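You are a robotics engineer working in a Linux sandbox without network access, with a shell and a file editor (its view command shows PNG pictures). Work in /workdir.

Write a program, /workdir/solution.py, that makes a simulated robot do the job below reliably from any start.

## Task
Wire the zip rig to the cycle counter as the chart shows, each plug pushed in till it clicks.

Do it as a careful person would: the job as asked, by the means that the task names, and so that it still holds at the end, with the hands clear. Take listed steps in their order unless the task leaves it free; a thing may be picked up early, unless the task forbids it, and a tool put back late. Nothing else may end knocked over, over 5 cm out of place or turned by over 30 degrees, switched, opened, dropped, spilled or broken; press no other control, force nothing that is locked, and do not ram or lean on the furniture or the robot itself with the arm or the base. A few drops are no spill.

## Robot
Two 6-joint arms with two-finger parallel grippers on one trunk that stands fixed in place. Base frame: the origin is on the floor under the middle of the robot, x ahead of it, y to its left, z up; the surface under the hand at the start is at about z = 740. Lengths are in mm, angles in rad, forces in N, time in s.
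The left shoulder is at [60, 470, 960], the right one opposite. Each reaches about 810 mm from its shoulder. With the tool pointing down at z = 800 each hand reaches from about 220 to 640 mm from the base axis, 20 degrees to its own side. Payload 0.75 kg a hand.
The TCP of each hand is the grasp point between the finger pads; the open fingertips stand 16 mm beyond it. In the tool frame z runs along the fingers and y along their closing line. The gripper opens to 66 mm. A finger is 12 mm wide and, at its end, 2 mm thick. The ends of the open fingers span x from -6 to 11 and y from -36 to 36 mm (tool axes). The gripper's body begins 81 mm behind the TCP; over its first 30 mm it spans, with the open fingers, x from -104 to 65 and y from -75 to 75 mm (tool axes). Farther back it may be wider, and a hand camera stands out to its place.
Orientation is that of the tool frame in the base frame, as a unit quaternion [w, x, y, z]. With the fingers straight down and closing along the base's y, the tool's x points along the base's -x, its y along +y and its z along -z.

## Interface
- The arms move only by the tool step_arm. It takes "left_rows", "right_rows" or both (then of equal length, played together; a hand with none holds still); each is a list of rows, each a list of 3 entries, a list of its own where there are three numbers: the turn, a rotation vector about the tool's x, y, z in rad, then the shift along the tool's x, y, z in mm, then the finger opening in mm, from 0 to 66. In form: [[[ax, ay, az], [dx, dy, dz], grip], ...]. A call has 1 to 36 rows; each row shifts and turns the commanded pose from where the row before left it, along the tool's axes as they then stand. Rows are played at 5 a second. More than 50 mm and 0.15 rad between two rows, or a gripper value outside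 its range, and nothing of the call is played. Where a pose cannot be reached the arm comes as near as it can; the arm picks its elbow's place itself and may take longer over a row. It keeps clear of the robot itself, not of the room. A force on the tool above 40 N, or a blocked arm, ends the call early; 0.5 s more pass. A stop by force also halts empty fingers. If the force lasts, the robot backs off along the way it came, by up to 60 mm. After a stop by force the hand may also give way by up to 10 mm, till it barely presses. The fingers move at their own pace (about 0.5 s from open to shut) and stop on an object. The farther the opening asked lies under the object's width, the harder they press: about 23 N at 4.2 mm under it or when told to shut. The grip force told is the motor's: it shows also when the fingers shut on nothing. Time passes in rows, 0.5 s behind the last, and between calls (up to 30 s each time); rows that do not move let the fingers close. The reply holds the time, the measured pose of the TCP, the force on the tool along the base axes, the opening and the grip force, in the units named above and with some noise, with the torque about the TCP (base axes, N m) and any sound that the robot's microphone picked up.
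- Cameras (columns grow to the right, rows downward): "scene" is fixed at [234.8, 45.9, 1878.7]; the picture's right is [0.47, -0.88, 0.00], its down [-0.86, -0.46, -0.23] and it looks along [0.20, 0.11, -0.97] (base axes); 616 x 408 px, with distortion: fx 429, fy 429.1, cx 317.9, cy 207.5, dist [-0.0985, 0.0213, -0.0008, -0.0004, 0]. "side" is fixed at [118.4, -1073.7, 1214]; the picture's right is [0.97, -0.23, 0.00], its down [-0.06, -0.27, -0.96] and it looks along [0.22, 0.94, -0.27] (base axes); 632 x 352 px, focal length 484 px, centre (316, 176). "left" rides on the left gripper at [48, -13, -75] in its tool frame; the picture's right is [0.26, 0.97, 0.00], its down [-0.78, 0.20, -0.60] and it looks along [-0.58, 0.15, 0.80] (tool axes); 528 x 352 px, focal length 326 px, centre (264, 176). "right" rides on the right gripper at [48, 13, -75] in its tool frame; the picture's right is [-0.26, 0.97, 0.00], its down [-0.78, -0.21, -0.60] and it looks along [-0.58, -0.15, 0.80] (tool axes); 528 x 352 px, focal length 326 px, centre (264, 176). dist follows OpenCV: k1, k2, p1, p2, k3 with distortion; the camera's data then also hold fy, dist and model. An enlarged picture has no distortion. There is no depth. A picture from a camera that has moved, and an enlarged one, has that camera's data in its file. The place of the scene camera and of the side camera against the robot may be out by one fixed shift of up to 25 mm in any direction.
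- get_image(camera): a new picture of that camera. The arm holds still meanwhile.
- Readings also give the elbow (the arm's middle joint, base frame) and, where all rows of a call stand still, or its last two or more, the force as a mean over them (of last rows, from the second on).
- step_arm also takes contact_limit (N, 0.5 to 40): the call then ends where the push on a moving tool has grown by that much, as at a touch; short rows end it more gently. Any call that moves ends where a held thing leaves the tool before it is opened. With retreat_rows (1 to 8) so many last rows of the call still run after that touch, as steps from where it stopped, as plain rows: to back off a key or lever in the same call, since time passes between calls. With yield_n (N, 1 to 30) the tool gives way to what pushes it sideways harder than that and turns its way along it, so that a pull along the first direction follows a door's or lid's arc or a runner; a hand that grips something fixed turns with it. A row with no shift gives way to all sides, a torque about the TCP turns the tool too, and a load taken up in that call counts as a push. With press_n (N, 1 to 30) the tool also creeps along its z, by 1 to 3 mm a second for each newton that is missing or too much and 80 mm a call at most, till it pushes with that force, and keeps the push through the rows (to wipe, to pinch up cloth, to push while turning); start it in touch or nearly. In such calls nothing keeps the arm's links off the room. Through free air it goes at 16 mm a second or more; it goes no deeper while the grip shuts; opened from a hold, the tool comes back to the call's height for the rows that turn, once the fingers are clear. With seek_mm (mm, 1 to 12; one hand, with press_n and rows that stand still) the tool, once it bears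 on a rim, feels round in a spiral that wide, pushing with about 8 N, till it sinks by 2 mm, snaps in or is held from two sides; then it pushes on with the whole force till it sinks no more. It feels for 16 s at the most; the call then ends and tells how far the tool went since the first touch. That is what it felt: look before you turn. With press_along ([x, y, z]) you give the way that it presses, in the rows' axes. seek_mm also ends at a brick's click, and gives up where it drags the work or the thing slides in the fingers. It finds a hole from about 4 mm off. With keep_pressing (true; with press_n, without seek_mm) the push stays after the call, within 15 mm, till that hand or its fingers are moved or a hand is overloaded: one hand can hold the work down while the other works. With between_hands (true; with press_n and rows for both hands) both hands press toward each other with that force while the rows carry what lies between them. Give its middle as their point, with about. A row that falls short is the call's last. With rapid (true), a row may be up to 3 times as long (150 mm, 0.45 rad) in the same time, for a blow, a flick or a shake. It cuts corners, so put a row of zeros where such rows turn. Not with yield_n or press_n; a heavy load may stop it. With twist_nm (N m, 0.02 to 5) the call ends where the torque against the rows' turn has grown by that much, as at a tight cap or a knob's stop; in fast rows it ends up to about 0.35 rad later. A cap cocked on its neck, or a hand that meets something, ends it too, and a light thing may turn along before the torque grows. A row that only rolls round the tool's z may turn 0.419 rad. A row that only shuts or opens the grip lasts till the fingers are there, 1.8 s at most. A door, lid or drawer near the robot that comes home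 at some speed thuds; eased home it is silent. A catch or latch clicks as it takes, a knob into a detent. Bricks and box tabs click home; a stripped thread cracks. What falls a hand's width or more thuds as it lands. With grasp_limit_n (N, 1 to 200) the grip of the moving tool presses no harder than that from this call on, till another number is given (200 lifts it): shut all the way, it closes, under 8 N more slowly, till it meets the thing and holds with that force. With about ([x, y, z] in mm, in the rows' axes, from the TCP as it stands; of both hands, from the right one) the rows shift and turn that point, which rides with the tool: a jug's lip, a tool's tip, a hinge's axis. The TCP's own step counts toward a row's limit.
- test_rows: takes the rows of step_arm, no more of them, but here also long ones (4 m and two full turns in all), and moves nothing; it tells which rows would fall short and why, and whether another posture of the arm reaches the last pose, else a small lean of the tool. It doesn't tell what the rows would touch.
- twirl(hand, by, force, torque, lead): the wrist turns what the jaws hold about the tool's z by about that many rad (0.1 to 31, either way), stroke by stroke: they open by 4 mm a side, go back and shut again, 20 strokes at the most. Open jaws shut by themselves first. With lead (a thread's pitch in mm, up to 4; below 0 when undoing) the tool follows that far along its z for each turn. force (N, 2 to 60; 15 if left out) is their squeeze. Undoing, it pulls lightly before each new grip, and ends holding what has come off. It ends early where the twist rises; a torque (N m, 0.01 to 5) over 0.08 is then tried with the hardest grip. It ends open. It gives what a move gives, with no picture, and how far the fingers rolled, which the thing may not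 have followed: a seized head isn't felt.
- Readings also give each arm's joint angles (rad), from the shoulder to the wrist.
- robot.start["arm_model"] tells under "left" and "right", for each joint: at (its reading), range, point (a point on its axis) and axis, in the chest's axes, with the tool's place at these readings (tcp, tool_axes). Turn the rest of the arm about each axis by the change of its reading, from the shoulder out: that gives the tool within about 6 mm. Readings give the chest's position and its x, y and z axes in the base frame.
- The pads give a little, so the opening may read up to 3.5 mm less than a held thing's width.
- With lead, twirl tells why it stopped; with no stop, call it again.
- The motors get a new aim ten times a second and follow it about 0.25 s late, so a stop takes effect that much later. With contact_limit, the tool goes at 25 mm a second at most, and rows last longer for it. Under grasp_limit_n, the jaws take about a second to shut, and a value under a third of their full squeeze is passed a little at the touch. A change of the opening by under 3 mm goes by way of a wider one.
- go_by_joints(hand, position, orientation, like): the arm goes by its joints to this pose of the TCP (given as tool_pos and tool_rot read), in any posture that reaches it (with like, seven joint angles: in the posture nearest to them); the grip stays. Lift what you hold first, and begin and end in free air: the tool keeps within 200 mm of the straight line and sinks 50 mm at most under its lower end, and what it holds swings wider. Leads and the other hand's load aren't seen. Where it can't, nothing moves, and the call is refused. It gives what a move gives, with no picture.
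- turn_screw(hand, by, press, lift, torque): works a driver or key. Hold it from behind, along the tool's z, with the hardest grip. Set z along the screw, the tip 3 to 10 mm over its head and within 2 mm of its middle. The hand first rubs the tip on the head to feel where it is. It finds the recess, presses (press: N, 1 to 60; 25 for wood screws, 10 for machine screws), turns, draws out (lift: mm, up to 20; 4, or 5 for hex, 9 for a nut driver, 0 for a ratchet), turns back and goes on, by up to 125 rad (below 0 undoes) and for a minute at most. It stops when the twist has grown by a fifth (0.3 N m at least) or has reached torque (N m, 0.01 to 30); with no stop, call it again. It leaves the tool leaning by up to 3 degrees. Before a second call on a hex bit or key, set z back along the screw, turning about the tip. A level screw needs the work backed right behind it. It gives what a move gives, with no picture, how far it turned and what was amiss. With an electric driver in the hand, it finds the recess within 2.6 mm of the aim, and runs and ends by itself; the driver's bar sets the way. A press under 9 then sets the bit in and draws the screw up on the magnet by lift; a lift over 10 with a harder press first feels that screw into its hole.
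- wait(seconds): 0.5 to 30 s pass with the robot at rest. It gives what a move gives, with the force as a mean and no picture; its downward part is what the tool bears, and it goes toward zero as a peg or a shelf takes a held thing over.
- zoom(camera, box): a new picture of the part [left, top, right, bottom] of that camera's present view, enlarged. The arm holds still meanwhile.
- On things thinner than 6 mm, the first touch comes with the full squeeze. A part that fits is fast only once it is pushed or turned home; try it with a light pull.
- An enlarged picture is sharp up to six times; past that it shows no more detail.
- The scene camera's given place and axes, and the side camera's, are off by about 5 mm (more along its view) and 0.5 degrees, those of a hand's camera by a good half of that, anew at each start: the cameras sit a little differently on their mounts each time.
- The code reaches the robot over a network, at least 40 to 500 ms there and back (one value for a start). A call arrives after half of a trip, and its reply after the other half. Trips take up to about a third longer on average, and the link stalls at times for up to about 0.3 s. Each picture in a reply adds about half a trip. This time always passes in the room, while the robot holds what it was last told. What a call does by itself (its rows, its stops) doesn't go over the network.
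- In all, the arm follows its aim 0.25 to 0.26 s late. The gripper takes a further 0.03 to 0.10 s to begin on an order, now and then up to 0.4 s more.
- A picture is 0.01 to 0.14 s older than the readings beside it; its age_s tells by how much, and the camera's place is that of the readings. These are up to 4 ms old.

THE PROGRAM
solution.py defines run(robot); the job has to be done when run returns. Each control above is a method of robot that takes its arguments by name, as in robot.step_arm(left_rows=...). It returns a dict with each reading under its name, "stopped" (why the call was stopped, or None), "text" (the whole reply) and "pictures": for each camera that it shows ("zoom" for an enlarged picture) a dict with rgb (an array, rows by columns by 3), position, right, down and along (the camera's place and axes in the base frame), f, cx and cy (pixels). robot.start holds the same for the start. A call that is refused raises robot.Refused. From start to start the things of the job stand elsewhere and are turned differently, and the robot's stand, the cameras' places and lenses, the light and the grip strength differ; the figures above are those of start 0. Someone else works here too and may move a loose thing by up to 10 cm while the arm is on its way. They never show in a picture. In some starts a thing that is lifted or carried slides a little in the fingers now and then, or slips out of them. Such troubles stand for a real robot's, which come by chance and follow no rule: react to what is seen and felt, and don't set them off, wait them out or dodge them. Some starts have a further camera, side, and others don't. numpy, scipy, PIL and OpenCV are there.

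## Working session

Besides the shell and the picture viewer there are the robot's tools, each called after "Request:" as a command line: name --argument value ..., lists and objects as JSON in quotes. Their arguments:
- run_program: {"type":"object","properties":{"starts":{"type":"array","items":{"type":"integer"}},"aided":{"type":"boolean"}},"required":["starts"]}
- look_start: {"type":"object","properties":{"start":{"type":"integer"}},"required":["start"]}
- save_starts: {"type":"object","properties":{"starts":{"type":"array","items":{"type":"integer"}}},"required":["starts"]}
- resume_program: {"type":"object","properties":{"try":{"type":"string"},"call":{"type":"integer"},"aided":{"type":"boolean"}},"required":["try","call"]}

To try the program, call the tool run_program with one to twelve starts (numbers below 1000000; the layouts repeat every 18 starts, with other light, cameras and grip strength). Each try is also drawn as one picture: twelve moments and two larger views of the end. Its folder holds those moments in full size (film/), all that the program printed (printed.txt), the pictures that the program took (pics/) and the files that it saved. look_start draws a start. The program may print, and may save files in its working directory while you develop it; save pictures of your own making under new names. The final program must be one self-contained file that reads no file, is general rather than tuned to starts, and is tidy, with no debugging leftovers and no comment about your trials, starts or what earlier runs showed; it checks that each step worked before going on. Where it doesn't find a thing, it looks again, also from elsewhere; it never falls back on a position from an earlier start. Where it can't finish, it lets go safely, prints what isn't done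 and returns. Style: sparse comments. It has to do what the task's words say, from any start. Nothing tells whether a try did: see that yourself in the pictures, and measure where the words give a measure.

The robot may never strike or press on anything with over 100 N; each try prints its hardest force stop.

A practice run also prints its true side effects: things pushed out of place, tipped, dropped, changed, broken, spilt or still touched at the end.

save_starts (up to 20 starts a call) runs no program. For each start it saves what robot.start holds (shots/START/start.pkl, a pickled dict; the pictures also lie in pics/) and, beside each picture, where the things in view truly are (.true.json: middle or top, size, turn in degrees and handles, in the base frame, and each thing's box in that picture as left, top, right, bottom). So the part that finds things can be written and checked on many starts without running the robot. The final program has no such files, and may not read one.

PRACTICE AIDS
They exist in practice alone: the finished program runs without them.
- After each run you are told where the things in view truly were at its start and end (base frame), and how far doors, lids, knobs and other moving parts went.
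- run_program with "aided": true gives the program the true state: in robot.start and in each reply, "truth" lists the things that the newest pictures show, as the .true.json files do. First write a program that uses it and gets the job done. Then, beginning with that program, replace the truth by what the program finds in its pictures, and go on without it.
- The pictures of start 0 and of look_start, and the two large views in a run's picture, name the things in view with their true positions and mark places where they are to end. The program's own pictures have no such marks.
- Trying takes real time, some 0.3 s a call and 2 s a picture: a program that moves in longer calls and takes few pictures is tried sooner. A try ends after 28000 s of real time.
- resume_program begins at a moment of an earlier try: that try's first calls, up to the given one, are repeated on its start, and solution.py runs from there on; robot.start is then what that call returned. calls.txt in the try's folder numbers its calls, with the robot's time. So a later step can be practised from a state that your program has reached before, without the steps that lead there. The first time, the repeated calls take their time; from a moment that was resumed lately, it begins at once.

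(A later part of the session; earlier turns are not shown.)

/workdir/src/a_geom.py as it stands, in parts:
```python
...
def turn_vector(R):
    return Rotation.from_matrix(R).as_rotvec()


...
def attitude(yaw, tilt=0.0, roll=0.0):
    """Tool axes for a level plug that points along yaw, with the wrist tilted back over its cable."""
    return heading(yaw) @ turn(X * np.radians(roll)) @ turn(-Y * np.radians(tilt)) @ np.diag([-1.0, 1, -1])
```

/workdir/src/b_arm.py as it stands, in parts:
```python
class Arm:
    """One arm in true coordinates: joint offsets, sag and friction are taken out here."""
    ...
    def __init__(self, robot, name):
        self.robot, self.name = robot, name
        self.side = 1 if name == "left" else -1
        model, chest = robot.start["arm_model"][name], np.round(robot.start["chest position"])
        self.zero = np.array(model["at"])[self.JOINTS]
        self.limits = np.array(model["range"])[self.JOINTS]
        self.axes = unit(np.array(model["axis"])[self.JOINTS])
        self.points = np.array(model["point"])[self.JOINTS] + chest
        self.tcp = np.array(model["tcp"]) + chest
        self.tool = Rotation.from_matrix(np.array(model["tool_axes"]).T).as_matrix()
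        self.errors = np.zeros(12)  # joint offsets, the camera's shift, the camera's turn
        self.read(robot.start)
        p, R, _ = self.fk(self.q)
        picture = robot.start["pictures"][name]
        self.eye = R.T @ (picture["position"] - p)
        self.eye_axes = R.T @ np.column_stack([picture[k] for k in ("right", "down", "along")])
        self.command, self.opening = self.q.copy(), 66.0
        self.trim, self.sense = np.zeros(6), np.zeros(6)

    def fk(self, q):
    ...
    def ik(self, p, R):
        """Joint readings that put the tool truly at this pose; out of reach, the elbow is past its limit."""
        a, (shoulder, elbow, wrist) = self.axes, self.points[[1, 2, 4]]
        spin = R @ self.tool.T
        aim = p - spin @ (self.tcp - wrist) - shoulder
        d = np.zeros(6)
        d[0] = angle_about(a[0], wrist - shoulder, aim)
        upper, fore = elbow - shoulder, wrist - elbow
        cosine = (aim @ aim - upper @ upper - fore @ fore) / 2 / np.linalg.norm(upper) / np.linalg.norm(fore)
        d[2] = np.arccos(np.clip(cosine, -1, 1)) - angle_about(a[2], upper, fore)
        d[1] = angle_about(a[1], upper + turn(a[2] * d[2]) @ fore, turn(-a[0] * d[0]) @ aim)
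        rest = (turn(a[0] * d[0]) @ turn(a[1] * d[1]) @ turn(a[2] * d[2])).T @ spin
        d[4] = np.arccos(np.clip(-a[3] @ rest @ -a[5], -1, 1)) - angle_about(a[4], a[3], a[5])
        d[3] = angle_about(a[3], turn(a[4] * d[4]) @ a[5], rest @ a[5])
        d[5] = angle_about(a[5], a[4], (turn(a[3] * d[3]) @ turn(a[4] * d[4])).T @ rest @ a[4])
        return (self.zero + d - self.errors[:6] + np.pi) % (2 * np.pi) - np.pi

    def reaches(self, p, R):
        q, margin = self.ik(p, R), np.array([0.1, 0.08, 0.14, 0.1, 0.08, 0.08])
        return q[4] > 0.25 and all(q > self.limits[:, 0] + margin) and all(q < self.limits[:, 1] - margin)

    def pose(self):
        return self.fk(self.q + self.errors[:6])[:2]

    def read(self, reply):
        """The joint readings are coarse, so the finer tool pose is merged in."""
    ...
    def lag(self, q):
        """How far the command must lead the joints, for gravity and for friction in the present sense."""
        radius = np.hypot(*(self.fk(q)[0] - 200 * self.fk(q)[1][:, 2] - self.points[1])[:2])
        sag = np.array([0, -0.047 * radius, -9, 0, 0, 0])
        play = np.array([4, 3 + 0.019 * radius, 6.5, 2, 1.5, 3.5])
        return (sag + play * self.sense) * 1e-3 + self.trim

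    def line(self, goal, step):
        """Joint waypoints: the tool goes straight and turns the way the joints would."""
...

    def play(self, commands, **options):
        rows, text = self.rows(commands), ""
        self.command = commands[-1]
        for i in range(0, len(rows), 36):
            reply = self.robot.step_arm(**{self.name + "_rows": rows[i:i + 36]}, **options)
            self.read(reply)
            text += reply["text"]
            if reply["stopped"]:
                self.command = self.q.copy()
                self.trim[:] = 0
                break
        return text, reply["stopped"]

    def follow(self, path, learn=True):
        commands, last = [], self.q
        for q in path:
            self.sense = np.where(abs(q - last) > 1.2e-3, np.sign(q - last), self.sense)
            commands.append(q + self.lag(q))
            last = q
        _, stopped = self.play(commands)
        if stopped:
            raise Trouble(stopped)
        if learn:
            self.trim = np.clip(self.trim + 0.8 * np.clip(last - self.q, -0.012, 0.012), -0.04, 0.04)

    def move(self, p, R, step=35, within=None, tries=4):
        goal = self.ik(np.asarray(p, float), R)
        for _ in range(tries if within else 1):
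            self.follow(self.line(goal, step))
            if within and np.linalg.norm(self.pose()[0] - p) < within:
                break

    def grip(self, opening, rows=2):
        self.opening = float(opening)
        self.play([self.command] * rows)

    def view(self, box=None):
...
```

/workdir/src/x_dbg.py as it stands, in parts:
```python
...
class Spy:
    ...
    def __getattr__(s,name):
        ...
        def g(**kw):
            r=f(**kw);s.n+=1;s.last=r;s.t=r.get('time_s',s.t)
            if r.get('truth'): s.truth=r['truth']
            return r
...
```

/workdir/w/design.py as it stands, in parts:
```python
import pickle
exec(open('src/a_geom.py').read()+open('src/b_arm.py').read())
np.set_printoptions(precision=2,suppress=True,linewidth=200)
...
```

Request:
run_program --starts '[0,10]' --aided true

```text
start 0: the program crashed; ended at 135 s after 81 calls; force stops 0; side effects: none; picture: runs/014_start0/film.png
truly, at the start (base frame, mm): red lead middle [449.0, 62.0, 744.0]; red plug middle [402.0, 390.0, 747.0], turned 9.0 degrees; red plug middle [505.0, -265.0, 747.0], turned -171.0 degrees; yellow lead middle [342.0, 285.0, 743.0]; yellow plug middle [388.0, 615.0, 747.0], turned -8.0 degrees; yellow plug middle [298.0, -45.0, 747.0], turned 173.0 degrees; green lead middle [455.0, 216.0, 743.0]; green plug middle [451.0, 545.0, 747.0], turned 3.0 degrees; green plug middle [432.0, -114.0, 747.0], turned -174.0 degrees; white lead middle [303.0, 101.0, 743.0]; white plug middle [258.0, 430.0, 747.0], turned 8.0 degrees; white plug middle [349.0, -229.0, 747.0], turned -172.0 degrees; orange lead middle [508.0, 246.0, 743.0]; orange plug middle [529.0, 578.0, 747.0], turned -4.0 degrees; orange plug middle [522.0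, -85.0, 747.0], turned -171.0 degrees
truly, at the end (base frame, mm): red lead middle [449.0, 62.0, 744.0]; red plug middle [402.0, 390.0, 747.0], turned 9.0 degrees; red plug middle [505.0, -265.0, 747.0], turned -171.0 degrees; yellow lead middle [342.0, 285.0, 743.0]; yellow plug middle [298.0, -45.0, 747.0], turned 173.0 degrees; green lead middle [455.0, 216.0, 743.0]; green plug middle [451.0, 545.0, 747.0], turned 3.0 degrees; green plug middle [432.0, -114.0, 747.0], turned -174.0 degrees; white lead middle [303.0, 101.0, 743.0]; white plug middle [258.0, 430.0, 747.0], turned 8.0 degrees; white plug middle [349.0, -229.0, 747.0], turned -172.0 degrees; orange lead middle [508.0, 246.0, 743.0]; orange plug middle [529.0, 578.0, 747.0], turned -4.0 degrees; orange plug middle [522.0, -85.0, 747.0], turned -171.0 degrees
4(-0.09893045542244513))] 0.2
right (330, -45, 50, -20) False [ -88.7 -150.9  -42.5] [ -89.  -150.5  -43.2] [ -1.   28.8 -13.2  -0.   10.   -8.3] [Panel(x=np.float64(573.2146499064174), y=np.float64(335.85491287182094), yaw=np.float64(0.026901799377264266)), Panel(x=np.float64(572.3400304279797), y=np.float64(26.358050482194844), yaw=np.float64(-0.09893045542244513))] 0.0
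right (330, -30, 50, 20) False [-32.5 -60.6  -9.3] [-32.  -59.7 -11.4] [-0.9 19.2 -3.6  0.5  0.4  1.3] [Panel(x=np.float64(573.2146499064174), y=np.float64(335.85491287182094), yaw=np.float64(0.026901799377264266)), Panel(x=np.float64(572.3400304279797), y=np.float64(26.358050482194844), yaw=np.float64(-0.09893045542244513))] 0.0
right (330, 45, 40, -20) True [31.3 41.5 18.4] [31.3 41.5 18.5] [-10.5   9.6   6.    3.6  -9.2  -8.3] [Panel(x=np.float64(572.1538645062884), y=np.float64(331.43603367643914), yaw=np.float64(-0.4033206426203095)), Panel(x=np.float64(568.6731541034309), y=np.float64(21.93995598289353), yaw=np.float64(-0.5135398221126666))] 0.3
skip (330, 30, 22, 20)
right (230, 30, 35, -20) False [22.9 19.1 41.3] [22.8 19.2 41.2] [ -6.6   0.   15.6  -6.  -18.8   1.3] [Panel(x=np.float64(572.1538645062884), y=np.float64(331.43603367643914), yaw=np.float64(-0.4033206426203095)), Panel(x=np.float64(568.6731541034309), y=np.float64(21.93995598289353), yaw=np.float64(-0.5135398221126666))] 0.0
right (230, 15, 35, 20) True [24.  31.  38.4] [24.2 30.9 38.3] [-16.2  -9.6  25.2 -15.6 -28.4  10.9] [Panel(x=np.float64(572.6034920549944), y=np.float64(333.2320742730102), yaw=np.float64(-0.22041510934939773)), Panel(x=np.float64(570.1899344043433), y=np.float64(23.730837264551617), yaw=np.float64(-0.3349565523586095))] 0.3
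skip (230, -35, 30, 20)
[235. -10. 930.] [51.9 22.9 15.1]
[400. -10. 930.] [ 0.5 -7.1 -0.2]
Traceback (most recent call last):
  File "solution.py", line 383, in run
    a.move(p,Rr,step=45);e=a.pose()[0]-p;a.grip(66,1);print(p,e);a.view()
    ~~~~~~^^^^^^^^^^^^^^
  File "solution.py", line 181, in move
    self.follow(self.line(goal, step))
    ~~~~~~~~~~~^^^^^^^^^^^^^^^^^^^^^^^
  File "solution.py", line 174, in follow
    raise Trouble(stopped)
<run_path>.Trouble: stopped in row 14 (right hand): the arm was blocked; the commanded pose is now the measured one

start 10: the program ran to its end; ended at 119 s after 99 calls; force stops 0; side effects: none; picture: runs/014_start10/film.png
truly, at the start (base frame, mm): red lead middle [347.0, 175.0, 743.0]; red plug middle [351.0, 508.0, 747.0], turned -1.0 degrees; red plug middle [341.0, -158.0, 747.0], turned 179.0 degrees; yellow lead middle [237.0, 220.0, 743.0]; yellow plug middle [255.0, 552.0, 747.0], turned -3.0 degrees; yellow plug middle [220.0, -113.0, 747.0], turned 177.0 degrees; green lead middle [332.0, 20.0, 749.0]; green plug middle [288.0, 332.0, 749.0], turned 32.0 degrees; green plug middle [276.0, -295.0, 747.0], turned 152.0 degrees; white lead middle [310.0, 166.0, 744.0]; white plug middle [312.0, 497.0, 747.0], turned 0.0 degrees; white plug middle [281.0, -161.0, 747.0], turned 161.0 degrees; orange lead middle [432.0, 132.0, 743.0]; orange plug middle [428.0, 465.0, 747.0], turned 1.0 degrees; orange plug middle [436.0, -201.0, 747.0], turned -179.0 degrees
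truly, at the end (base frame, mm): red lead middle [347.0, 175.0, 743.0]; red plug middle [341.0, -158.0, 747.0], turned 179.0 degrees; yellow lead middle [237.0, 220.0, 743.0]; yellow plug middle [255.0, 552.0, 747.0], turned -3.0 degrees; yellow plug middle [220.0, -113.0, 747.0], turned 177.0 degrees; green lead middle [332.0, 20.0, 749.0]; green plug middle [288.0, 332.0, 749.0], turned 32.0 degrees; green plug middle [276.0, -295.0, 747.0], turned 152.0 degrees; white lead middle [310.0, 166.0, 744.0]; white plug middle [312.0, 497.0, 747.0], turned 0.0 degrees; white plug middle [281.0, -161.0, 747.0], turned 161.0 degrees; orange lead middle [432.0, 132.0, 743.0]; orange plug middle [428.0, 465.0, 747.0], turned 1.0 degrees; orange plug middle [436.0, -201.0, 747.0], turned -179.0 degrees
02415949701)), Panel(x=np.float64(518.7701381195153), y=np.float64(-26.13224715456711), yaw=np.float64(0.5266382984052517))] 0.0
right (330, -30, 50, 20) False [-19.6 -47.5 -33.4] [-19.5 -47.3 -33.5] [  9.   18.3 -18.4 -13.6  -0.7   1.2] [Panel(x=np.float64(515.2504479213892), y=np.float64(285.0562898098163), yaw=np.float64(0.3159302415949701)), Panel(x=np.float64(518.7701381195153), y=np.float64(-26.13224715456711), yaw=np.float64(0.5266382984052517))] 0.0
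right (330, 45, 40, -20) False [ 26.4 -37.2  18. ] [ 26.3 -37.3  17.9] [ 18.6   8.7  -8.8 -23.2 -10.3  10.8] [Panel(x=np.float64(515.2504479213892), y=np.float64(285.0562898098163), yaw=np.float64(0.3159302415949701)), Panel(x=np.float64(518.7701381195153), y=np.float64(-26.13224715456711), yaw=np.float64(0.5266382984052517))] 0.0
skip (330, 30, 22, 20)
right (230, 30, 35, -20) False [-21.7 -63.9 -10.8] [-22.  -63.6 -11.3] [ 28.2  18.3   0.8 -32.8 -19.9  20.4] [Panel(x=np.float64(515.2504479213892), y=np.float64(285.0562898098163), yaw=np.float64(0.3159302415949701)), Panel(x=np.float64(518.7701381195153), y=np.float64(-26.13224715456711), yaw=np.float64(0.5266382984052517))] 0.0
right (230, 15, 35, 20) True [-32.9 -65.2 -20.6] [-33.  -65.2 -20.6] [ 37.8  27.9  -5.  -40.  -29.5  30. ] [Panel(x=np.float64(515.0993485161699), y=np.float64(285.1556742657546), yaw=np.float64(0.2812911730188289)), Panel(x=np.float64(518.4929772435465), y=np.float64(-26.012342312192498), yaw=np.float64(0.46476944098844036))] 0.3
skip (230, -35, 30, 20)
[235. -10. 930.] [-18.5 -90.5  15.6]
[400. -10. 930.] [-172.5 -130.2   34.1]
[ 400. -150.  930.] [-172.1    9.4   34.2]
[ 235. -150.  930.] [-8.4  8.2 33.1]
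[ 235. -290.  930.] [ -8.4 146.9  32.6]
[ 400. -290.  930.] [-173.5  146.8   32.5]
[ 400. -430.  930.] [-175.5  287.5   32.8]
[ 235. -430.  930.] [-13.9 289.1  31.9]
[-1.74, -0.18, 0.4, 4.47, 2.48, -0.52] [-0.9  4.  -2.2] [-0.08, -0.11, -0.02]
[0.87, -0.56, 0.65, -1.55, -0.31, 2.13] [ 1.5 -1.4 -1.8] [0.19, 0.25, 0.04]
left [ 0.1 -0.1  0.2 -0.   0.2  0.1 -0.1  0.1 -0.2  0.2]
left [-0.3  0.1 -0.   0.1  0.   0.   0.   0.   0.2  0. ]
left [-0.3 -0.1 -0.1 -0.1  0.  -0.1 -0.1 -0.1  0.  -0.1]
left [-0.1 -0.2  0.2 -0.1  0.2  0.1 -0.1  0.  -0.3 -0. ]
left [-0.1  0.1  0.1  0.   0.1 -0.  -0.   0.  -0.1  0.1]
left [-0.1  0.   0.1  0.   0.2  0.   0.2  0.   0.5 -0.1]
left [-0.   0.1  0.1  0.   0.  -0.1 -0.1 -0.  -0.2 -0.1]
right [ 0.   0.1  0.1  0.   0.  -0.  -0.2 -0.   0.  -0.2]
right [-0.  -0.2  0.1 -0.1  0.   0.  -0.1  0.1  0.   0.2]
```

```bash
cd /workdir; for s in 0 10; do sed 's/\[Panel.*\]//' runs/014_start$s/printed.txt | cut -c1-200 | head -42; done
```

```text
left (350, 0, 27, 0) True [ 3.  -2.7  7.1] [ 2.8 -2.3  6.7] [-5.2  6.9  9.5  5.1 -8.4 -7.7]  0.1
left (350, 0, 27, 0) True [1.6 3.6 0.9] [1.7 3.2 1. ] [ -3.   12.6  -0.1  14.7  -9.1 -10.6]  0.1
skip (230, 0, 22, -20)
skip (240, -15, 22, 20)
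left (280, 30, 45, 20) True [ 2.6 -2.6  1.9] [ 2.9 -3.   2.6] [-1.  11.7  7.5  7.1 -3.9 -6.4]  0.2
left (330, 0, 25, 0) True [ 0.4  1.1 -1.5] [ 0.5  0.8 -1.5] [-0.3  9.2  8.4  5.6 -7.9  1.1]  0.2
left (330, -45, 50, -20) True [ 0.9 -1.1  4. ] [ 0.8 -1.2  4. ] [-2.  13.2 10.8  8.4 -3.7 -3.9]  0.2
left (330, -30, 50, 20) False [ 0.5  0.8 -0.7] [ 0.6  1.  -1. ] [-0.8 10.9 13.5  8.2 -8.   0.7]  0.0
left (330, 45, 40, -20) False [-34.6  70.7 -20.6] [-34.6  70.6 -20.3] [-0.6 20.5  3.9  5.8  1.6 -5.1]  0.0
skip (330, 30, 22, 20)
left (230, 30, 35, -20) False [ -0.5   1.2 -15. ] [ -0.5   1.3 -15.1] [-1.4 10.9 13.5  8.8 -6.2 -0.7]  0.0
left (230, 15, 35, 20) True [-0.4 -0.4 -8.9] [-0.2 -0.3 -8.6] [ -0.8   1.3  23.1   2.6 -15.8   8.9]  0.2
left (230, -35, 30, 20) False [-1.3 -0.1  2.7] [-1.4  0.   2.8] [ -3.4   7.9  17.3  12.2 -13.4  -0.7]  0.0
[235. 600. 930.] [ 1.2 -4.6 -3.9]
[400. 600. 930.] [ 1.1 -1.5 -1.3]
[400. 450. 930.] [-0.6 -2.5  2.1]
[235. 450. 930.] [2.6 1.9 0.4]
[235. 300. 930.] [ 0.6  0.6 -2.6]
[400. 300. 930.] [-2.  -0.5  3.6]
[400. 150. 930.] [-1.   1.4 -0.3]
[235. 150. 930.] [ 3.  -0.7  0. ]
right (330, 0, 25, 0) True [-2.9  2.3  9.1] [-3.1  3.3  9.4] [ 2.7 19.2 -3.6  0.   0.4  0. ]  0.2
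right (330, -45, 50, -20) False [ -88.7 -150.9  -42.5] [ -89.  -150.5  -43.2] [ -1.   28.8 -13.2  -0.   10.   -8.3]  0.0
right (330, -30, 50, 20) False [-32.5 -60.6  -9.3] [-32.  -59.7 -11.4] [-0.9 19.2 -3.6  0.5  0.4  1.3]  0.0
right (330, 45, 40, -20) True [31.3 41.5 18.4] [31.3 41.5 18.5] [-10.5   9.6   6.    3.6  -9.2  -8.3]  0.3
skip (330, 30, 22, 20)
right (230, 30, 35, -20) False [22.9 19.1 41.3] [22.8 19.2 41.2] [ -6.6   0.   15.6  -6.  -18.8   1.3]  0.0
right (230, 15, 35, 20) True [24.  31.  38.4] [24.2 30.9 38.3] [-16.2  -9.6  25.2 -15.6 -28.4  10.9]  0.3
skip (230, -35, 30, 20)
[235. -10. 930.] [51.9 22.9 15.1]
[400. -10. 930.] [ 0.5 -7.1 -0.2]
Traceback (most recent call last):
  File "solution.py", line 383, in run
    a.move(p,Rr,step=45);e=a.pose()[0]-p;a.grip(66,1);print(p,e);a.view()
    ~~~~~~^^^^^^^^^^^^^^
  File "solution.py", line 181, in move
    self.follow(self.line(goal, step))
    ~~~~~~~~~~~^^^^^^^^^^^^^^^^^^^^^^^
left (350, 0, 27, 0) True [ 1.7 -1.9  6.6] [ 1.6 -1.8  6.5] [-5.3  9.6  2.5  9.6 -5.5 -9.6]  0.1
left (350, 0, 27, 0) True [3.3 1.5 0.7] [3.3 1.2 0.7] [-1.4  8.9  3.  16.8 -7.3 -9.8]  0.1
left (350, 0, 27, 0) True [-1.2 -2.5 -0.1] [-1.4 -1.9 -0.3] [ -5.8   4.2  10.5  13.1 -13.2  -7.9]  0.1
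skip (350, 0, 27, 0)
left (230, 0, 22, -20) True [-0.1  2.9 -0.8] [-0.1  3.  -0.9] [-3.3  6.1 10.   3.5 -8.8  1.7]  0.1
left (240, -15, 22, 20) False [-1.7  1.9 -0.9] [-1.7  1.9 -0.8] [-2.6  9.7  7.7 -6.1 -2.4 11.3]  0.0
left (280, 30, 45, 20) True [1.6 2.4 1.8] [1.5 2.2 1.9] [-2.1 13.9  3.1  3.5 -1.   1.7]  0.2
left (330, 0, 25, 0) True [ 3.   2.2 -4.5] [ 3.1  1.5 -4.1] [ 0.3  7.  -0.9 13.1 -2.1 -7.9]  0.2
left (330, -45, 50, -20) True [-2.  -3.2  4.8] [-1.7 -2.9  4.9] [-6.9 11.3  3.6 18.9 -1.3 -7.8]  0.2
left (330, -30, 50, 20) False [0.8 1.3 0.6] [0.9 1.2 0.8] [-2.4 12.7  4.  11.  -3.6 -6.6]  0.0
skip (330, 45, 40, -20)
skip (330, 30, 22, 20)
skip (230, 30, 35, -20)
skip (230, 15, 35, 20)
left (230, -35, 30, 20) False [ 1.7  0.7 -0.1] [ 1.5  0.8 -0.6] [ -2.6  10.2   8.2  20.2 -11.6 -16.2]  0.0
[235. 600. 930.] [ 2.7 -5.2 -2.4]
[400. 600. 930.] [ 0.4 -2.3  1.9]
[400. 450. 930.] [ 3.2 -1.8 -1.4]
[235. 450. 930.] [ 0.4 -0.3  0.8]
[235. 300. 930.] [ 1.   2.7 -1.4]
[400. 300. 930.] [-1.3 -1.2 -0.9]
[400. 150. 930.] [1.2 0.5 0.7]
[235. 150. 930.] [ 2.5  1.6 -2.2]
right (330, 0, 25, 0) True [-0.3  1.2  8.5] [-0.2  1.6  8.7] [ 1.7 18.3  0.8  0.  -0.7  1.2]  0.3
right (330, -45, 50, -20) False [-52.  -93.5 -28.8] [-52.1 -93.4 -29. ] [-0.6 27.9 -8.8 -4.   8.9 -8.4]  0.0
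right (330, -30, 50, 20) False [-19.6 -47.5 -33.4] [-19.5 -47.3 -33.5] [  9.   18.3 -18.4 -13.6  -0.7   1.2]  0.0
right (330, 45, 40, -20) False [ 26.4 -37.2  18. ] [ 26.3 -37.3  17.9] [ 18.6   8.7  -8.8 -23.2 -10.3  10.8]  0.0
skip (330, 30, 22, 20)
right (230, 30, 35, -20) False [-21.7 -63.9 -10.8] [-22.  -63.6 -11.3] [ 28.2  18.3   0.8 -32.8 -19.9  20.4]  0.0
right (230, 15, 35, 20) True [-32.9 -65.2 -20.6] [-33.  -65.2 -20.6] [ 37.8  27.9  -5.  -40.  -29.5  30. ]  0.3
skip (230, -35, 30, 20)
[235. -10. 930.] [-18.5 -90.5  15.6]
[400. -10. 930.] [-172.5 -130.2   34.1]
[ 400. -150.  930.] [-172.1    9.4   34.2]
[ 235. -150.  930.] [-8.4  8.2 33.1]
[ 235. -290.  930.] [ -8.4 146.9  32.6]
[ 400. -290.  930.] [-173.5  146.8   32.5]
[ 400. -430.  930.] [-175.5  287.5   32.8]
[ 235. -430.  930.] [-13.9 289.1  31.9]
[-1.74, -0.18, 0.4, 4.47, 2.48, -0.52] [-0.9  4.  -2.2] [-0.08, -0.11, -0.02]
[0.87, -0.56, 0.65, -1.55, -0.31, 2.13] [ 1.5 -1.4 -1.8] [0.19, 0.25, 0.04]
left [ 0.1 -0.1  0.2 -0.   0.2  0.1 -0.1  0.1 -0.2  0.2]
```

View /workdir/runs/014_start10/film.png

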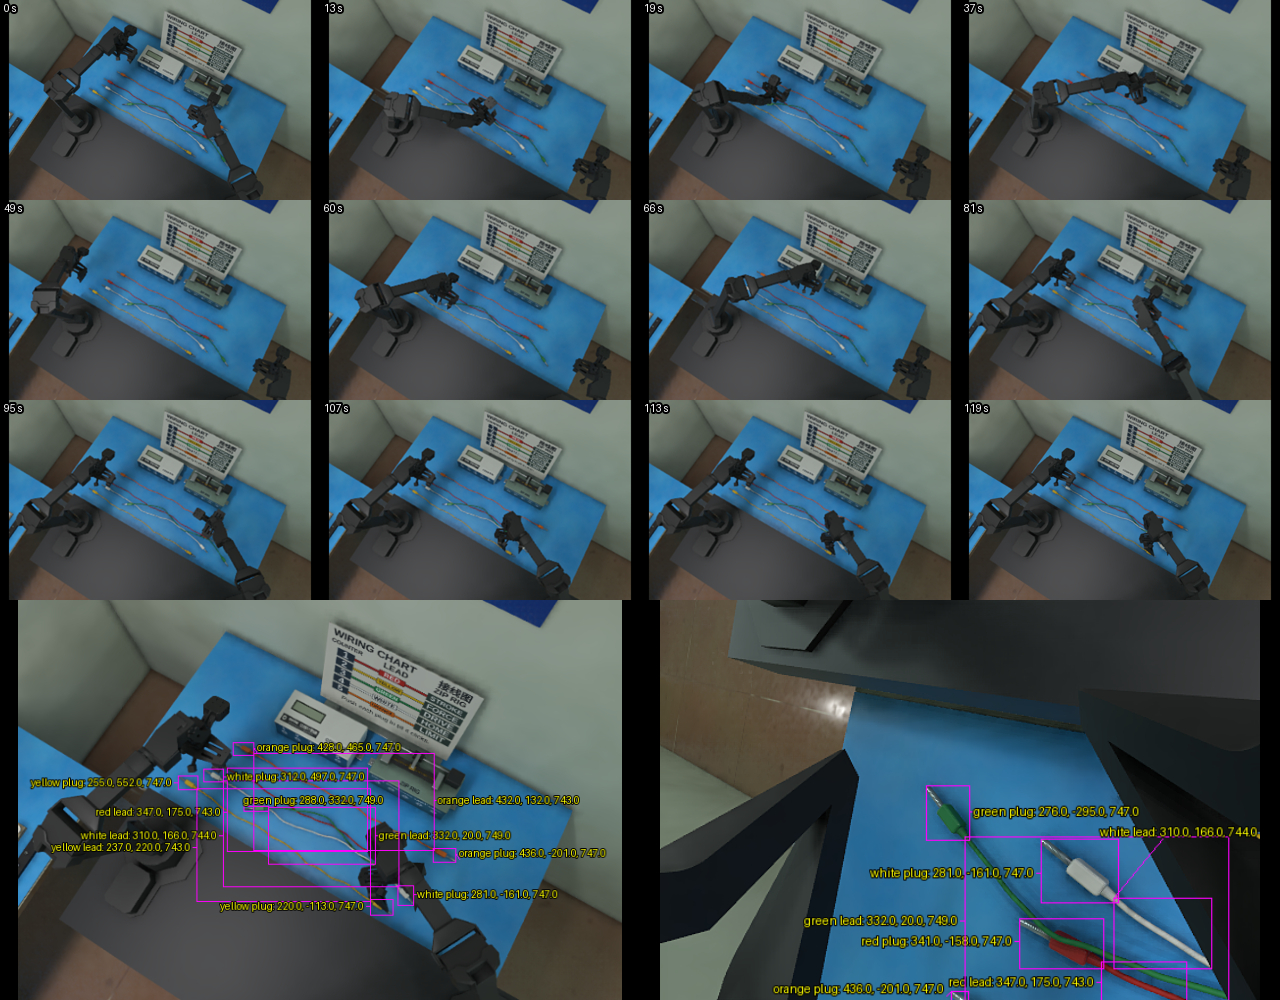

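```bash
cd /workdir && python3 - <<'EOF'
import re
s=open('src/b_arm.py').read()
s=s.replace('''        q, margin = self.ik(p, R), np.array([0.1, 0.08, 0.14, 0.1, 0.08, 0.08])
''','''        q, margin = self.ik(p, R), np.array([0.1, 0.06, 0.1, 0.1, 0.08, 0.08])
''').replace("return q[4] > 0.25 and all","return q[2] > 0.55 and q[4] > 0.25 and all").replace("out of reach, the elbow is past its limit","out of reach, the elbow is straight")
open('src/b_arm.py','w').write(s)
s=open('src/x_dbg.py').read()
s=s.replace("            if r.get('truth')","""            if name=='step_arm':
                ex=[l for l in r['text'].split('\\n') if not l.startswith(('left_','right_','chest','time_s','left joints','right joints'))]
                if ex: print('   [%d] >>'%s.n,' | '.join(ex))
            if r.get('truth')""")
open('src/x_dbg.py','w').write(s)
EOF
cat > src/e11.py <<'EOF'
def run(robot):
    robot=Spy(robot)
    L,R=arms=[Arm(robot,'left'),Arm(robot,'right')]
    def rep(a,t): 
        print(t,'cmd',a.fk(a.command)[0],'is',a.pose()[0],(a.command-a.q)*1000)
    R.move([280,-420,1010],attitude(0),step=45);rep(R,'park')
    L.move([300,400,800],attitude(90));rep(L,'a')
    for x in (250,230,210,190,210,230,250,300):
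        L.follow(L.line(L.ik(np.array([x,400,800.]),attitude(90)),20),learn=False);rep(L,x)
    L.move([300,400,900],attitude(0));rep(L,'a')
    for y in (200,100,-100,0,200):
        L.follow(L.line(L.ik(np.array([500,y,900.]),attitude(0)),30),learn=False);rep(L,y)
    print(robot.last.keys())
    for y in (600,450,300,150,0,-100):
      for o in ((90,0,0),(90,0,15),(90,0,25),(90,30,0),(0,30,0),(0,-20,0)):
        lo,hi=150,330;L.opening=26
        for _ in range(5):
            m=(lo+hi)/2;p,Rr,_=L.fk(L.command);R1=attitude(*o)
            t=robot.test_rows(left_rows=[[turn_vector(Rr.T@R1).tolist(),(Rr.T@(np.array([m,y,759])-p)).tolist(),26]])['text']
            if 'every' in t: hi=m
            else: lo=m;bad=t
        print(y,o,hi,bad[:200])
EOF
cat src/a_geom.py src/b_arm.py src/c_panel.py src/x_dbg.py src/e11.py > solution.py
```

```text
(no output)
```

Request:
run_program --starts '[0]'

```text
start 0: the program ran to its end; ended at 84 s after 196 calls; force stops 0; side effects: none; picture: runs/015_start0/film.png
truly, at the start (base frame, mm): red lead middle [449.0, 62.0, 744.0]; red plug middle [402.0, 390.0, 747.0], turned 9.0 degrees; red plug middle [505.0, -265.0, 747.0], turned -171.0 degrees; yellow lead middle [342.0, 285.0, 743.0]; yellow plug middle [388.0, 615.0, 747.0], turned -8.0 degrees; yellow plug middle [298.0, -45.0, 747.0], turned 173.0 degrees; green lead middle [455.0, 216.0, 743.0]; green plug middle [451.0, 545.0, 747.0], turned 3.0 degrees; green plug middle [432.0, -114.0, 747.0], turned -174.0 degrees; white lead middle [303.0, 101.0, 743.0]; white plug middle [258.0, 430.0, 747.0], turned 8.0 degrees; white plug middle [349.0, -229.0, 747.0], turned -172.0 degrees; orange lead middle [508.0, 246.0, 743.0]; orange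 plug middle [529.0, 578.0, 747.0], turned -4.0 degrees; orange plug middle [522.0, -85.0, 747.0], turned -171.0 degrees
truly, at the end (base frame, mm): red lead middle [449.0, 62.0, 744.0]; red plug middle [402.0, 390.0, 747.0], turned 9.0 degrees; red plug middle [505.0, -265.0, 747.0], turned -171.0 degrees; yellow lead middle [342.0, 285.0, 743.0]; yellow plug middle [388.0, 615.0, 747.0], turned -8.0 degrees; yellow plug middle [298.0, -45.0, 747.0], turned 173.0 degrees; green lead middle [455.0, 216.0, 743.0]; green plug middle [451.0, 545.0, 747.0], turned 3.0 degrees; green plug middle [432.0, -114.0, 747.0], turned -174.0 degrees; white lead middle [303.0, 101.0, 743.0]; white plug middle [258.0, 430.0, 747.0], turned 8.0 degrees; white plug middle [349.0, -229.0, 747.0], turned -172.0 degrees; orange lead middle [508.0, 246.0, 743.0]; orange plug middle [529.0, 578.0, 747.0], turned -4.0 degrees; orange plug middle [522.0, -85.0, 747.0], turned -171.0 degrees
0 rad; no clear posture reaches the last pose from here; it does with the tool turned by [-0.157, 0
0 (90, 0, 0) 155.625 left hand would fall short: row 1 (row 1: the arm would meet the robot's body; short by 6.0 mm and 0.0 rad; no clear posture reaches the last pose from here; it does with the tool turned by [-0.157, 0
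0 (90, 0, 15) 155.625 left hand would fall short: row 1 (row 1: the arm would meet the robot's body; short by 6.0 mm and 0.0 rad; no clear posture reaches the last pose from here; it does with the tool turned by [-0.157, 0
0 (90, 0, 25) 155.625 left hand would fall short: row 1 (row 1: the arm would meet the robot's body; short by 6.0 mm and 0.0 rad; no clear posture reaches the last pose from here; it does with the tool turned by [-0.157, 0
0 (90, 30, 0) 330 left hand would fall short: row 1 (row 1: joint 2 at its end (1 is at the shoulder); short by 125.0 mm and 0.681 rad; no clear posture reaches the last pose from here)
0 (0, 30, 0) 183.75 left hand would fall short: row 1 (row 1: the arm would meet the robot's body; short by 4.0 mm and 0.0 rad; no clear posture reaches the last pose from here; it does with the tool turned by [-0.157, 0
0 (0, -20, 0) 155.625 left hand would fall short: row 1 (row 1: the arm would meet the robot's body; short by 4.0 mm and 0.0 rad; no clear posture reaches the last pose from here; it does with the tool turned by [-0.157, 0
-100 (90, 0, 0) 330 left hand would fall short: row 1 (row 1: joint 2 at its end (1 is at the shoulder); short by 216.0 mm and 0.908 rad; no clear posture reaches the last pose from here)
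-100 (90, 0, 15) 330 left hand would fall short: row 1 (row 1: the arm is stretched; short by 341.0 mm and 1.431 rad; no clear posture reaches the last pose from here)
-100 (90, 0, 25) 330 left hand would fall short: row 1 (row 1: the arm is stretched; short by 363.0 mm and 1.553 rad; no clear posture reaches the last pose from here)
-100 (90, 30, 0) 330 left hand would fall short: row 1 (row 1: joint 2 at its end (1 is at the shoulder); short by 272.0 mm and 1.187 rad; no clear posture reaches the last pose from here)
-100 (0, 30, 0) 330 left hand would fall short: row 1 (row 1: joint 2 at its end (1 is at the shoulder); short by 65.0 mm and 0.087 rad; no clear posture reaches the last pose from here; it does with the tool turned by [
-100 (0, -20, 0) 330 left hand would fall short: row 1 (row 1: the arm is stretched; short by 352.0 mm and 0.349 rad; no clear posture reaches the last pose from here)
```

```bash
cd /workdir; cut -c1-330 runs/015_start0/printed.txt
```

```text
park cmd [ 279.6 -421.  1014.8] is [ 278.4 -419.1 1014.8] [  7.1   5.5  -4.3 -18.6   2.8   5.3]
a cmd [302.3 400.4 801.4] is [307.2 396.6 805.6] [-6.5 10.5  8.9 -5.5  0.7  8.7]
250 cmd [248.2 400.9 800.4] is [253.2 399.8 801.6] [ 3.9 -2.4 10.9 -1.4  1.7  4.6]
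   [4] >> left hand out of reach, approached as far as the arm can: row 2 (row 2: the arm would meet the robot's body; short by 3.0 mm and 0.0 rad)
230 cmd [227.9 400.7 800.1] is [236.3 399.6 801.9] [ 9.2 -6.6 20.9  4.  -2.6  3.5]
   [5] >> left hand out of reach, approached as far as the arm can: row 1 (row 1: the arm would meet the robot's body; short by 7.0 mm and 0.0 rad)
210 cmd [207.8 400.9 799.8] is [236.  399.8 801.8] [ 55.3 -55.7  82.1   4.8 -14.5  49.2]
   [6] >> left hand out of reach, approached as far as the arm can: row 2 (row 2: the arm would meet the robot's body; short by 5.0 mm and 0.0 rad)
190 cmd [187.7 401.1 799.6] is [236.9 399.5 802.1] [ 113.3 -108.8  145.     4.3  -23.1  107.6]
210 cmd [207.8 400.9 799.8] is [257.5 398.5 802.7] [  92.4 -101.   147.6   -4.7  -26.4   89.1]
230 cmd [227.9 400.7 800.1] is [276.1 399.8 801.4] [  79.  -101.6  147.2   -3.9  -30.    74.5]
250 cmd [248.1 400.5 800.4] is [296. 399. 804.] [ 63.5 -87.5 147.5  -4.1 -37.9  60.8]
300 cmd [302.  401.7 799.6] is [343.1 399.8 804.7] [ 33.1 -70.1 140.9  -2.1 -57.9  29. ]
a cmd [302.3 399.9 904.1] is [343.3 401.2 902.5] [  46.3 -126.1  128.1   -4.2    0.4   37.6]
200 cmd [497.  195.9 905. ] is [541.  199.9 909.9] [  47.2 -149.4  285.3    4.1 -132.7   43.3]
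   [13] >> left hand out of reach, approached as far as the arm can: row 1 (row 1: the arm is stretched; short by 4.0 mm and 0.0 rad)
100 cmd [495.7  95.  906.6] is [568.9 175.1 915.5] [ 182.7 -164.8  351.9    8.1 -180.3  179.7]
   [14] >> left hand out of reach, approached as far as the arm can: row 1 (row 1: the arm is stretched; short by 31.0 mm and 0.017 rad)
-100 cmd [418.3  -5.3 882.9] is [570.8 177.9 918.2] [402.4  83.3 -47.1   8.9 -27.3 398.5]
   [15] >> left hand out of reach, approached as far as the arm can: row 1 (row 1: the arm is stretched; short by 38.0 mm and 0.0 rad)
0 cmd [459.9  33.  895.9] is [573.6 181.6 919.8] [315.6  60.3 -39.5   7.8  -7.  310.9]
   [16] >> left hand out of reach, approached as far as the arm can: row 1 (row 1: the arm is stretched; short by 34.0 mm and 0.0 rad)
200 cmd [495.3 196.  914.3] is [579.7 192.6 919.7] [  68.9 -499.3  954.3    7.9 -454.5   62.5]
dict_keys(['stopped', 'text', 'time_s', 'left_tool_pos', 'left_tool_rot', 'left_ft_force', 'left_torque', 'left_width', 'left_grasp_force', 'left_joint angles', 'left_elbow', 'left hand out of reach, approached as far as the arm can', 'right_tool_pos', 'right_tool_rot', 'right_ft_force', 'right_torque', 'right_width', 'right_gra
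600 (90, 0, 0) 166.875 left hand would fall short: row 1 (row 1: the arm would meet the robot's body; short by 6.0 mm and 0.017 rad; no clear posture reaches the last pose from here; it does with the tool turned by [-0.192,
600 (90, 0, 15) 155.625 left hand would fall short: row 1 (row 1: the arm would meet the robot's body; short by 6.0 mm and 0.017 rad; no clear posture reaches the last pose from here; it does with the tool turned by [-0.192,
600 (90, 0, 25) 155.625 left hand would fall short: row 1 (row 1: the arm would meet the robot's body; short by 6.0 mm and 0.017 rad; no clear posture reaches the last pose from here; it does with the tool turned by [-0.192,
600 (90, 30, 0) 166.875 left hand would fall short: row 1 (row 1: the arm would meet the robot's body; short by 9.0 mm and 0.035 rad; no clear posture reaches the last pose from here; it does with the tool turned by [-0.192,
600 (0, 30, 0) 240.0 left hand would fall short: row 1 (row 1: the arm can't take that pose from this posture; short by 110.0 mm and 0.105 rad; another posture of the arm reaches the last pose)
600 (0, -20, 0) 155.625 left hand would fall short: row 1 (row 1: the arm can't take that pose from this posture; short by 110.0 mm and 0.105 rad; another posture of the arm reaches the last pose)
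450 (90, 0, 0) 166.875 left hand would fall short: row 1 (row 1: the arm would meet the robot's body; short by 4.0 mm and 0.017 rad; no clear posture reaches the last pose from here; it does with the tool turned by [-0.192,
450 (90, 0, 15) 155.625 left hand would fall short: row 1 (row 1: the arm would meet the robot's body; short by 4.0 mm and 0.017 rad; no clear posture reaches the last pose from here; it does with the tool turned by [-0.192,
450 (90, 0, 25) 155.625 left hand would fall short: row 1 (row 1: the arm would meet the robot's body; short by 4.0 mm and 0.017 rad; no clear posture reaches the last pose from here; it does with the tool turned by [-0.192,
450 (90, 30, 0) 166.875 left hand would fall short: row 1 (row 1: the arm would meet the robot's body; short by 6.0 mm and 0.017 rad; no clear posture reaches the last pose from here; it does with the tool turned by [-0.192,
450 (0, 30, 0) 234.375 left hand would fall short: row 1 (row 1: joint 6 at its end (1 is at the shoulder); short by 9.0 mm and 0.017 rad; another posture of the arm reaches the last pose)
450 (0, -20, 0) 155.625 left hand would fall short: row 1 (row 1: joint 6 at its end (1 is at the shoulder); short by 9.0 mm and 0.017 rad; another posture of the arm reaches the last pose)
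300 (90, 0, 0) 155.625 left hand would fall short: row 1 (row 1: joint 6 at its end (1 is at the shoulder); short by 9.0 mm and 0.017 rad; another posture of the arm reaches the last pose)
300 (90, 0, 15) 155.625 left hand would fall short: row 1 (row 1: joint 6 at its end (1 is at the shoulder); short by 9.0 mm and 0.017 rad; another posture of the arm reaches the last pose)
300 (90, 0, 25) 155.625 left hand would fall short: row 1 (row 1: joint 6 at its end (1 is at the shoulder); short by 9.0 mm and 0.017 rad; another posture of the arm reaches the last pose)
300 (90, 30, 0) 161.25 left hand would fall short: row 1 (row 1: the arm would meet the robot's body; short by 10.0 mm and 0.035 rad; no clear posture reaches the last pose from here; it does with the tool turned by [-0.192
300 (0, 30, 0) 183.75 left hand would fall short: row 1 (row 1: the arm would meet the robot's body; short by 7.0 mm and 0.017 rad; no clear posture reaches the last pose from here; it does with the tool turned by [-0.157,
300 (0, -20, 0) 155.625 left hand would fall short: row 1 (row 1: the arm would meet the robot's body; short by 7.0 mm and 0.017 rad; no clear posture reaches the last pose from here; it does with the tool turned by [-0.157,
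150 (90, 0, 0) 155.625 left hand would fall short: row 1 (row 1: the arm would meet the robot's body; short by 7.0 mm and 0.017 rad; no clear posture reaches the last pose from here; it does with the tool turned by [-0.157,
150 (90, 0, 15) 155.625 left hand would fall short: row 1 (row 1: the arm would meet the robot's body; short by 7.0 mm and 0.017 rad; no clear posture reaches the last pose from here; it does with the tool turned by [-0.157,
150 (90, 0, 25) 155.625 left hand would fall short: row 1 (row 1: the arm would meet the robot's body; short by 7.0 mm and 0.017 rad; no clear posture reaches the last pose from here; it does with the tool turned by [-0.157,
150 (90, 30, 0) 161.25 left hand would fall short: row 1 (row 1: the arm would meet the robot's body; short by 9.0 mm and 0.035 rad; no clear posture reaches the last pose from here; it does with the tool turned by [-0.192,
150 (0, 30, 0) 183.75 left hand would fall short: row 1 (row 1: the arm would meet the robot's body; short by 6.0 mm and 0.0 rad; no clear posture reaches the last pose from here; it does with the tool turned by [-0.157, 0
150 (0, -20, 0) 155.625 left hand would fall short: row 1 (row 1: the arm would meet the robot's body; short by 6.0 mm and 0.0 rad; no clear posture reaches the last pose from here; it does with the tool turned by [-0.157, 0
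0 (90, 0, 0) 155.625 left hand would fall short: row 1 (row 1: the arm would meet the robot's body; short by 6.0 mm and 0.0 rad; no clear posture reaches the last pose from here; it does with the tool turned by [-0.157, 0
0 (90, 0, 15) 155.625 left hand would fall short: row 1 (row 1: the arm would meet the robot's body; short by 6.0 mm and 0.0 rad; no clear posture reaches the last pose from here; it does with the tool turned by [-0.157, 0
0 (90, 0, 25) 155.625 left hand would fall short: row 1 (row 1: the arm would meet the robot's body; short by 6.0 mm and 0.0 rad; no clear posture reaches the last pose from here; it does with the tool turned by [-0.157, 0
0 (90, 30, 0) 330 left hand would fall short: row 1 (row 1: joint 2 at its end (1 is at the shoulder); short by 125.0 mm and 0.681 rad; no clear posture reaches the last pose from here)
0 (0, 30, 0) 183.75 left hand would fall short: row 1 (row 1: the arm would meet the robot's body; short by 4.0 mm and 0.0 rad; no clear posture reaches the last pose from here; it does with the tool turned by [-0.157, 0
0 (0, -20, 0) 155.625 left hand would fall short: row 1 (row 1: the arm would meet the robot's body; short by 4.0 mm and 0.0 rad; no clear posture reaches the last pose from here; it does with the tool turned by [-0.157, 0
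-100 (90, 0, 0) 330 left hand would fall short: row 1 (row 1: joint 2 at its end (1 is at the shoulder); short by 216.0 mm and 0.908 rad; no clear posture reaches the last pose from here)
-100 (90, 0, 15) 330 left hand would fall short: row 1 (row 1: the arm is stretched; short by 341.0 mm and 1.431 rad; no clear posture reaches the last pose from here)
-100 (90, 0, 25) 330 left hand would fall short: row 1 (row 1: the arm is stretched; short by 363.0 mm and 1.553 rad; no clear posture reaches the last pose from here)
-100 (90, 30, 0) 330 left hand would fall short: row 1 (row 1: joint 2 at its end (1 is at the shoulder); short by 272.0 mm and 1.187 rad; no clear posture reaches the last pose from here)
-100 (0, 30, 0) 330 left hand would fall short: row 1 (row 1: joint 2 at its end (1 is at the shoulder); short by 65.0 mm and 0.087 rad; no clear posture reaches the last pose from here; it does with the tool turned by [
-100 (0, -20, 0) 330 left hand would fall short: row 1 (row 1: the arm is stretched; short by 352.0 mm and 0.349 rad; no clear posture reaches the last pose from here)
```

```bash
cd /workdir && python3 - <<'EOF'
s=open('src/b_arm.py').read()
old=s[s.index("    def play(self"):s.index("    def follow(self")]
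new='''    def play(self, commands, **options):
        """Returns what the robot said, and why it fell short if it did."""
        rows, text = self.rows(commands), ""
        self.command = commands[-1]
        for i in range(0, len(rows), 36):
            reply = self.robot.step_arm(**{self.name + "_rows": rows[i:i + 36]}, **options)
            self.read(reply)
            text += reply["text"]
            if reply["stopped"] or "out of reach" in reply["text"]:
                self.command = self.q + (0 if reply["stopped"] else self.lag(self.q))
                self.in_step = False
                return text, reply["stopped"] or f"the {self.name} hand fell short of its aim"
        return text, None

    def synchronise(self):
        """Rows are relative; in free air, this makes the commanded pose known again."""
        self.trim[:] = 0
        self.command = self.q + self.lag(self.q)
        p, R, _ = self.fk(self.command)
        quaternion = np.roll(Rotation.from_matrix(R).as_quat(), 1)
        self.read(self.robot.go_by_joints(hand=self.name, position=p.tolist(), orientation=quaternion.tolist(),
                                          like=np.insert(self.q, 2, 0).tolist()))
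        self.in_step = True

    def allows(self, *poses):
        """Whether the robot would go through these poses without meeting itself."""
        rows, (p, R, _) = [], self.fk(self.command)
        for pose in poses:
            q = self.ik(*pose)
            for via in np.linspace(self.ik(p, R) + self.errors[:6], q + self.lag(q), 3)[1:]:
                a, Ra, _ = self.fk(via)
                rows.append([turn_vector(R.T @ Ra).tolist(), (R.T @ (a - p)).tolist(), self.opening])
                p, R = a, Ra
        return "fall short" not in self.robot.test_rows(**{self.name + "_rows": rows})["text"]

'''
s=s.replace(old,new).replace("        self.command, self.opening = self.q.copy(), 66.0\n","        self.command, self.opening, self.in_step = self.q.copy(), 66.0, False\n")
open('src/b_arm.py','w').write(s)
EOF
cat > src/e11.py <<'EOF'
def run(robot):
    robot=Spy(robot)
    L,R=arms=[Arm(robot,'left'),Arm(robot,'right')]
    def rep(a,t): 
        print(t,'cmd',a.fk(a.command)[0],'is',a.pose()[0],(a.command-a.q)*1000)
    for a in arms[::-1]:
        a.move([280,420*a.side,1010],attitude(0),step=45);rep(a,'park');a.synchronise();rep(a,'sync')
    for a,ys in ((L,(470,300)),(R,(-200,))):
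      for y in ys:
        a.move([330,y,850],attitude(90*a.side));rep(a,'a');res=[]
        for t,lean,w in ((0,0,22),(0,15,22),(0,25,22),(0,35,22),(0,45,22),(0,45,12),(25,30,22),(-25,30,22)):
            lo,hi=165,261
            R1=attitude(90*a.side,t,lean*a.side)
            z=741-min((R1@[x,yy*(w/2+2),16])[2] for x in (-6,11) for yy in (-1,1))
            for _ in range(5):
                m=(lo+hi)/2;p,Rr,_=a.fk(a.command)
                tx=robot.test_rows(**{a.name+'_rows':[[turn_vector(Rr.T@R1).tolist(),(Rr.T@(np.array([m,y,z])-p)).tolist(),w]]})['text']
                if 'every' in tx: hi=m
                else: lo=m
            res.append((t,lean,w,hi,round(float(hi+R1[0,2]*11))))
        print(a.name,y,res)
      a.move([280,420*a.side,1010],attitude(0),step=45)
EOF
cat src/a_geom.py src/b_arm.py src/c_panel.py src/x_dbg.py src/e11.py > solution.py
```

```text
(no output)
```

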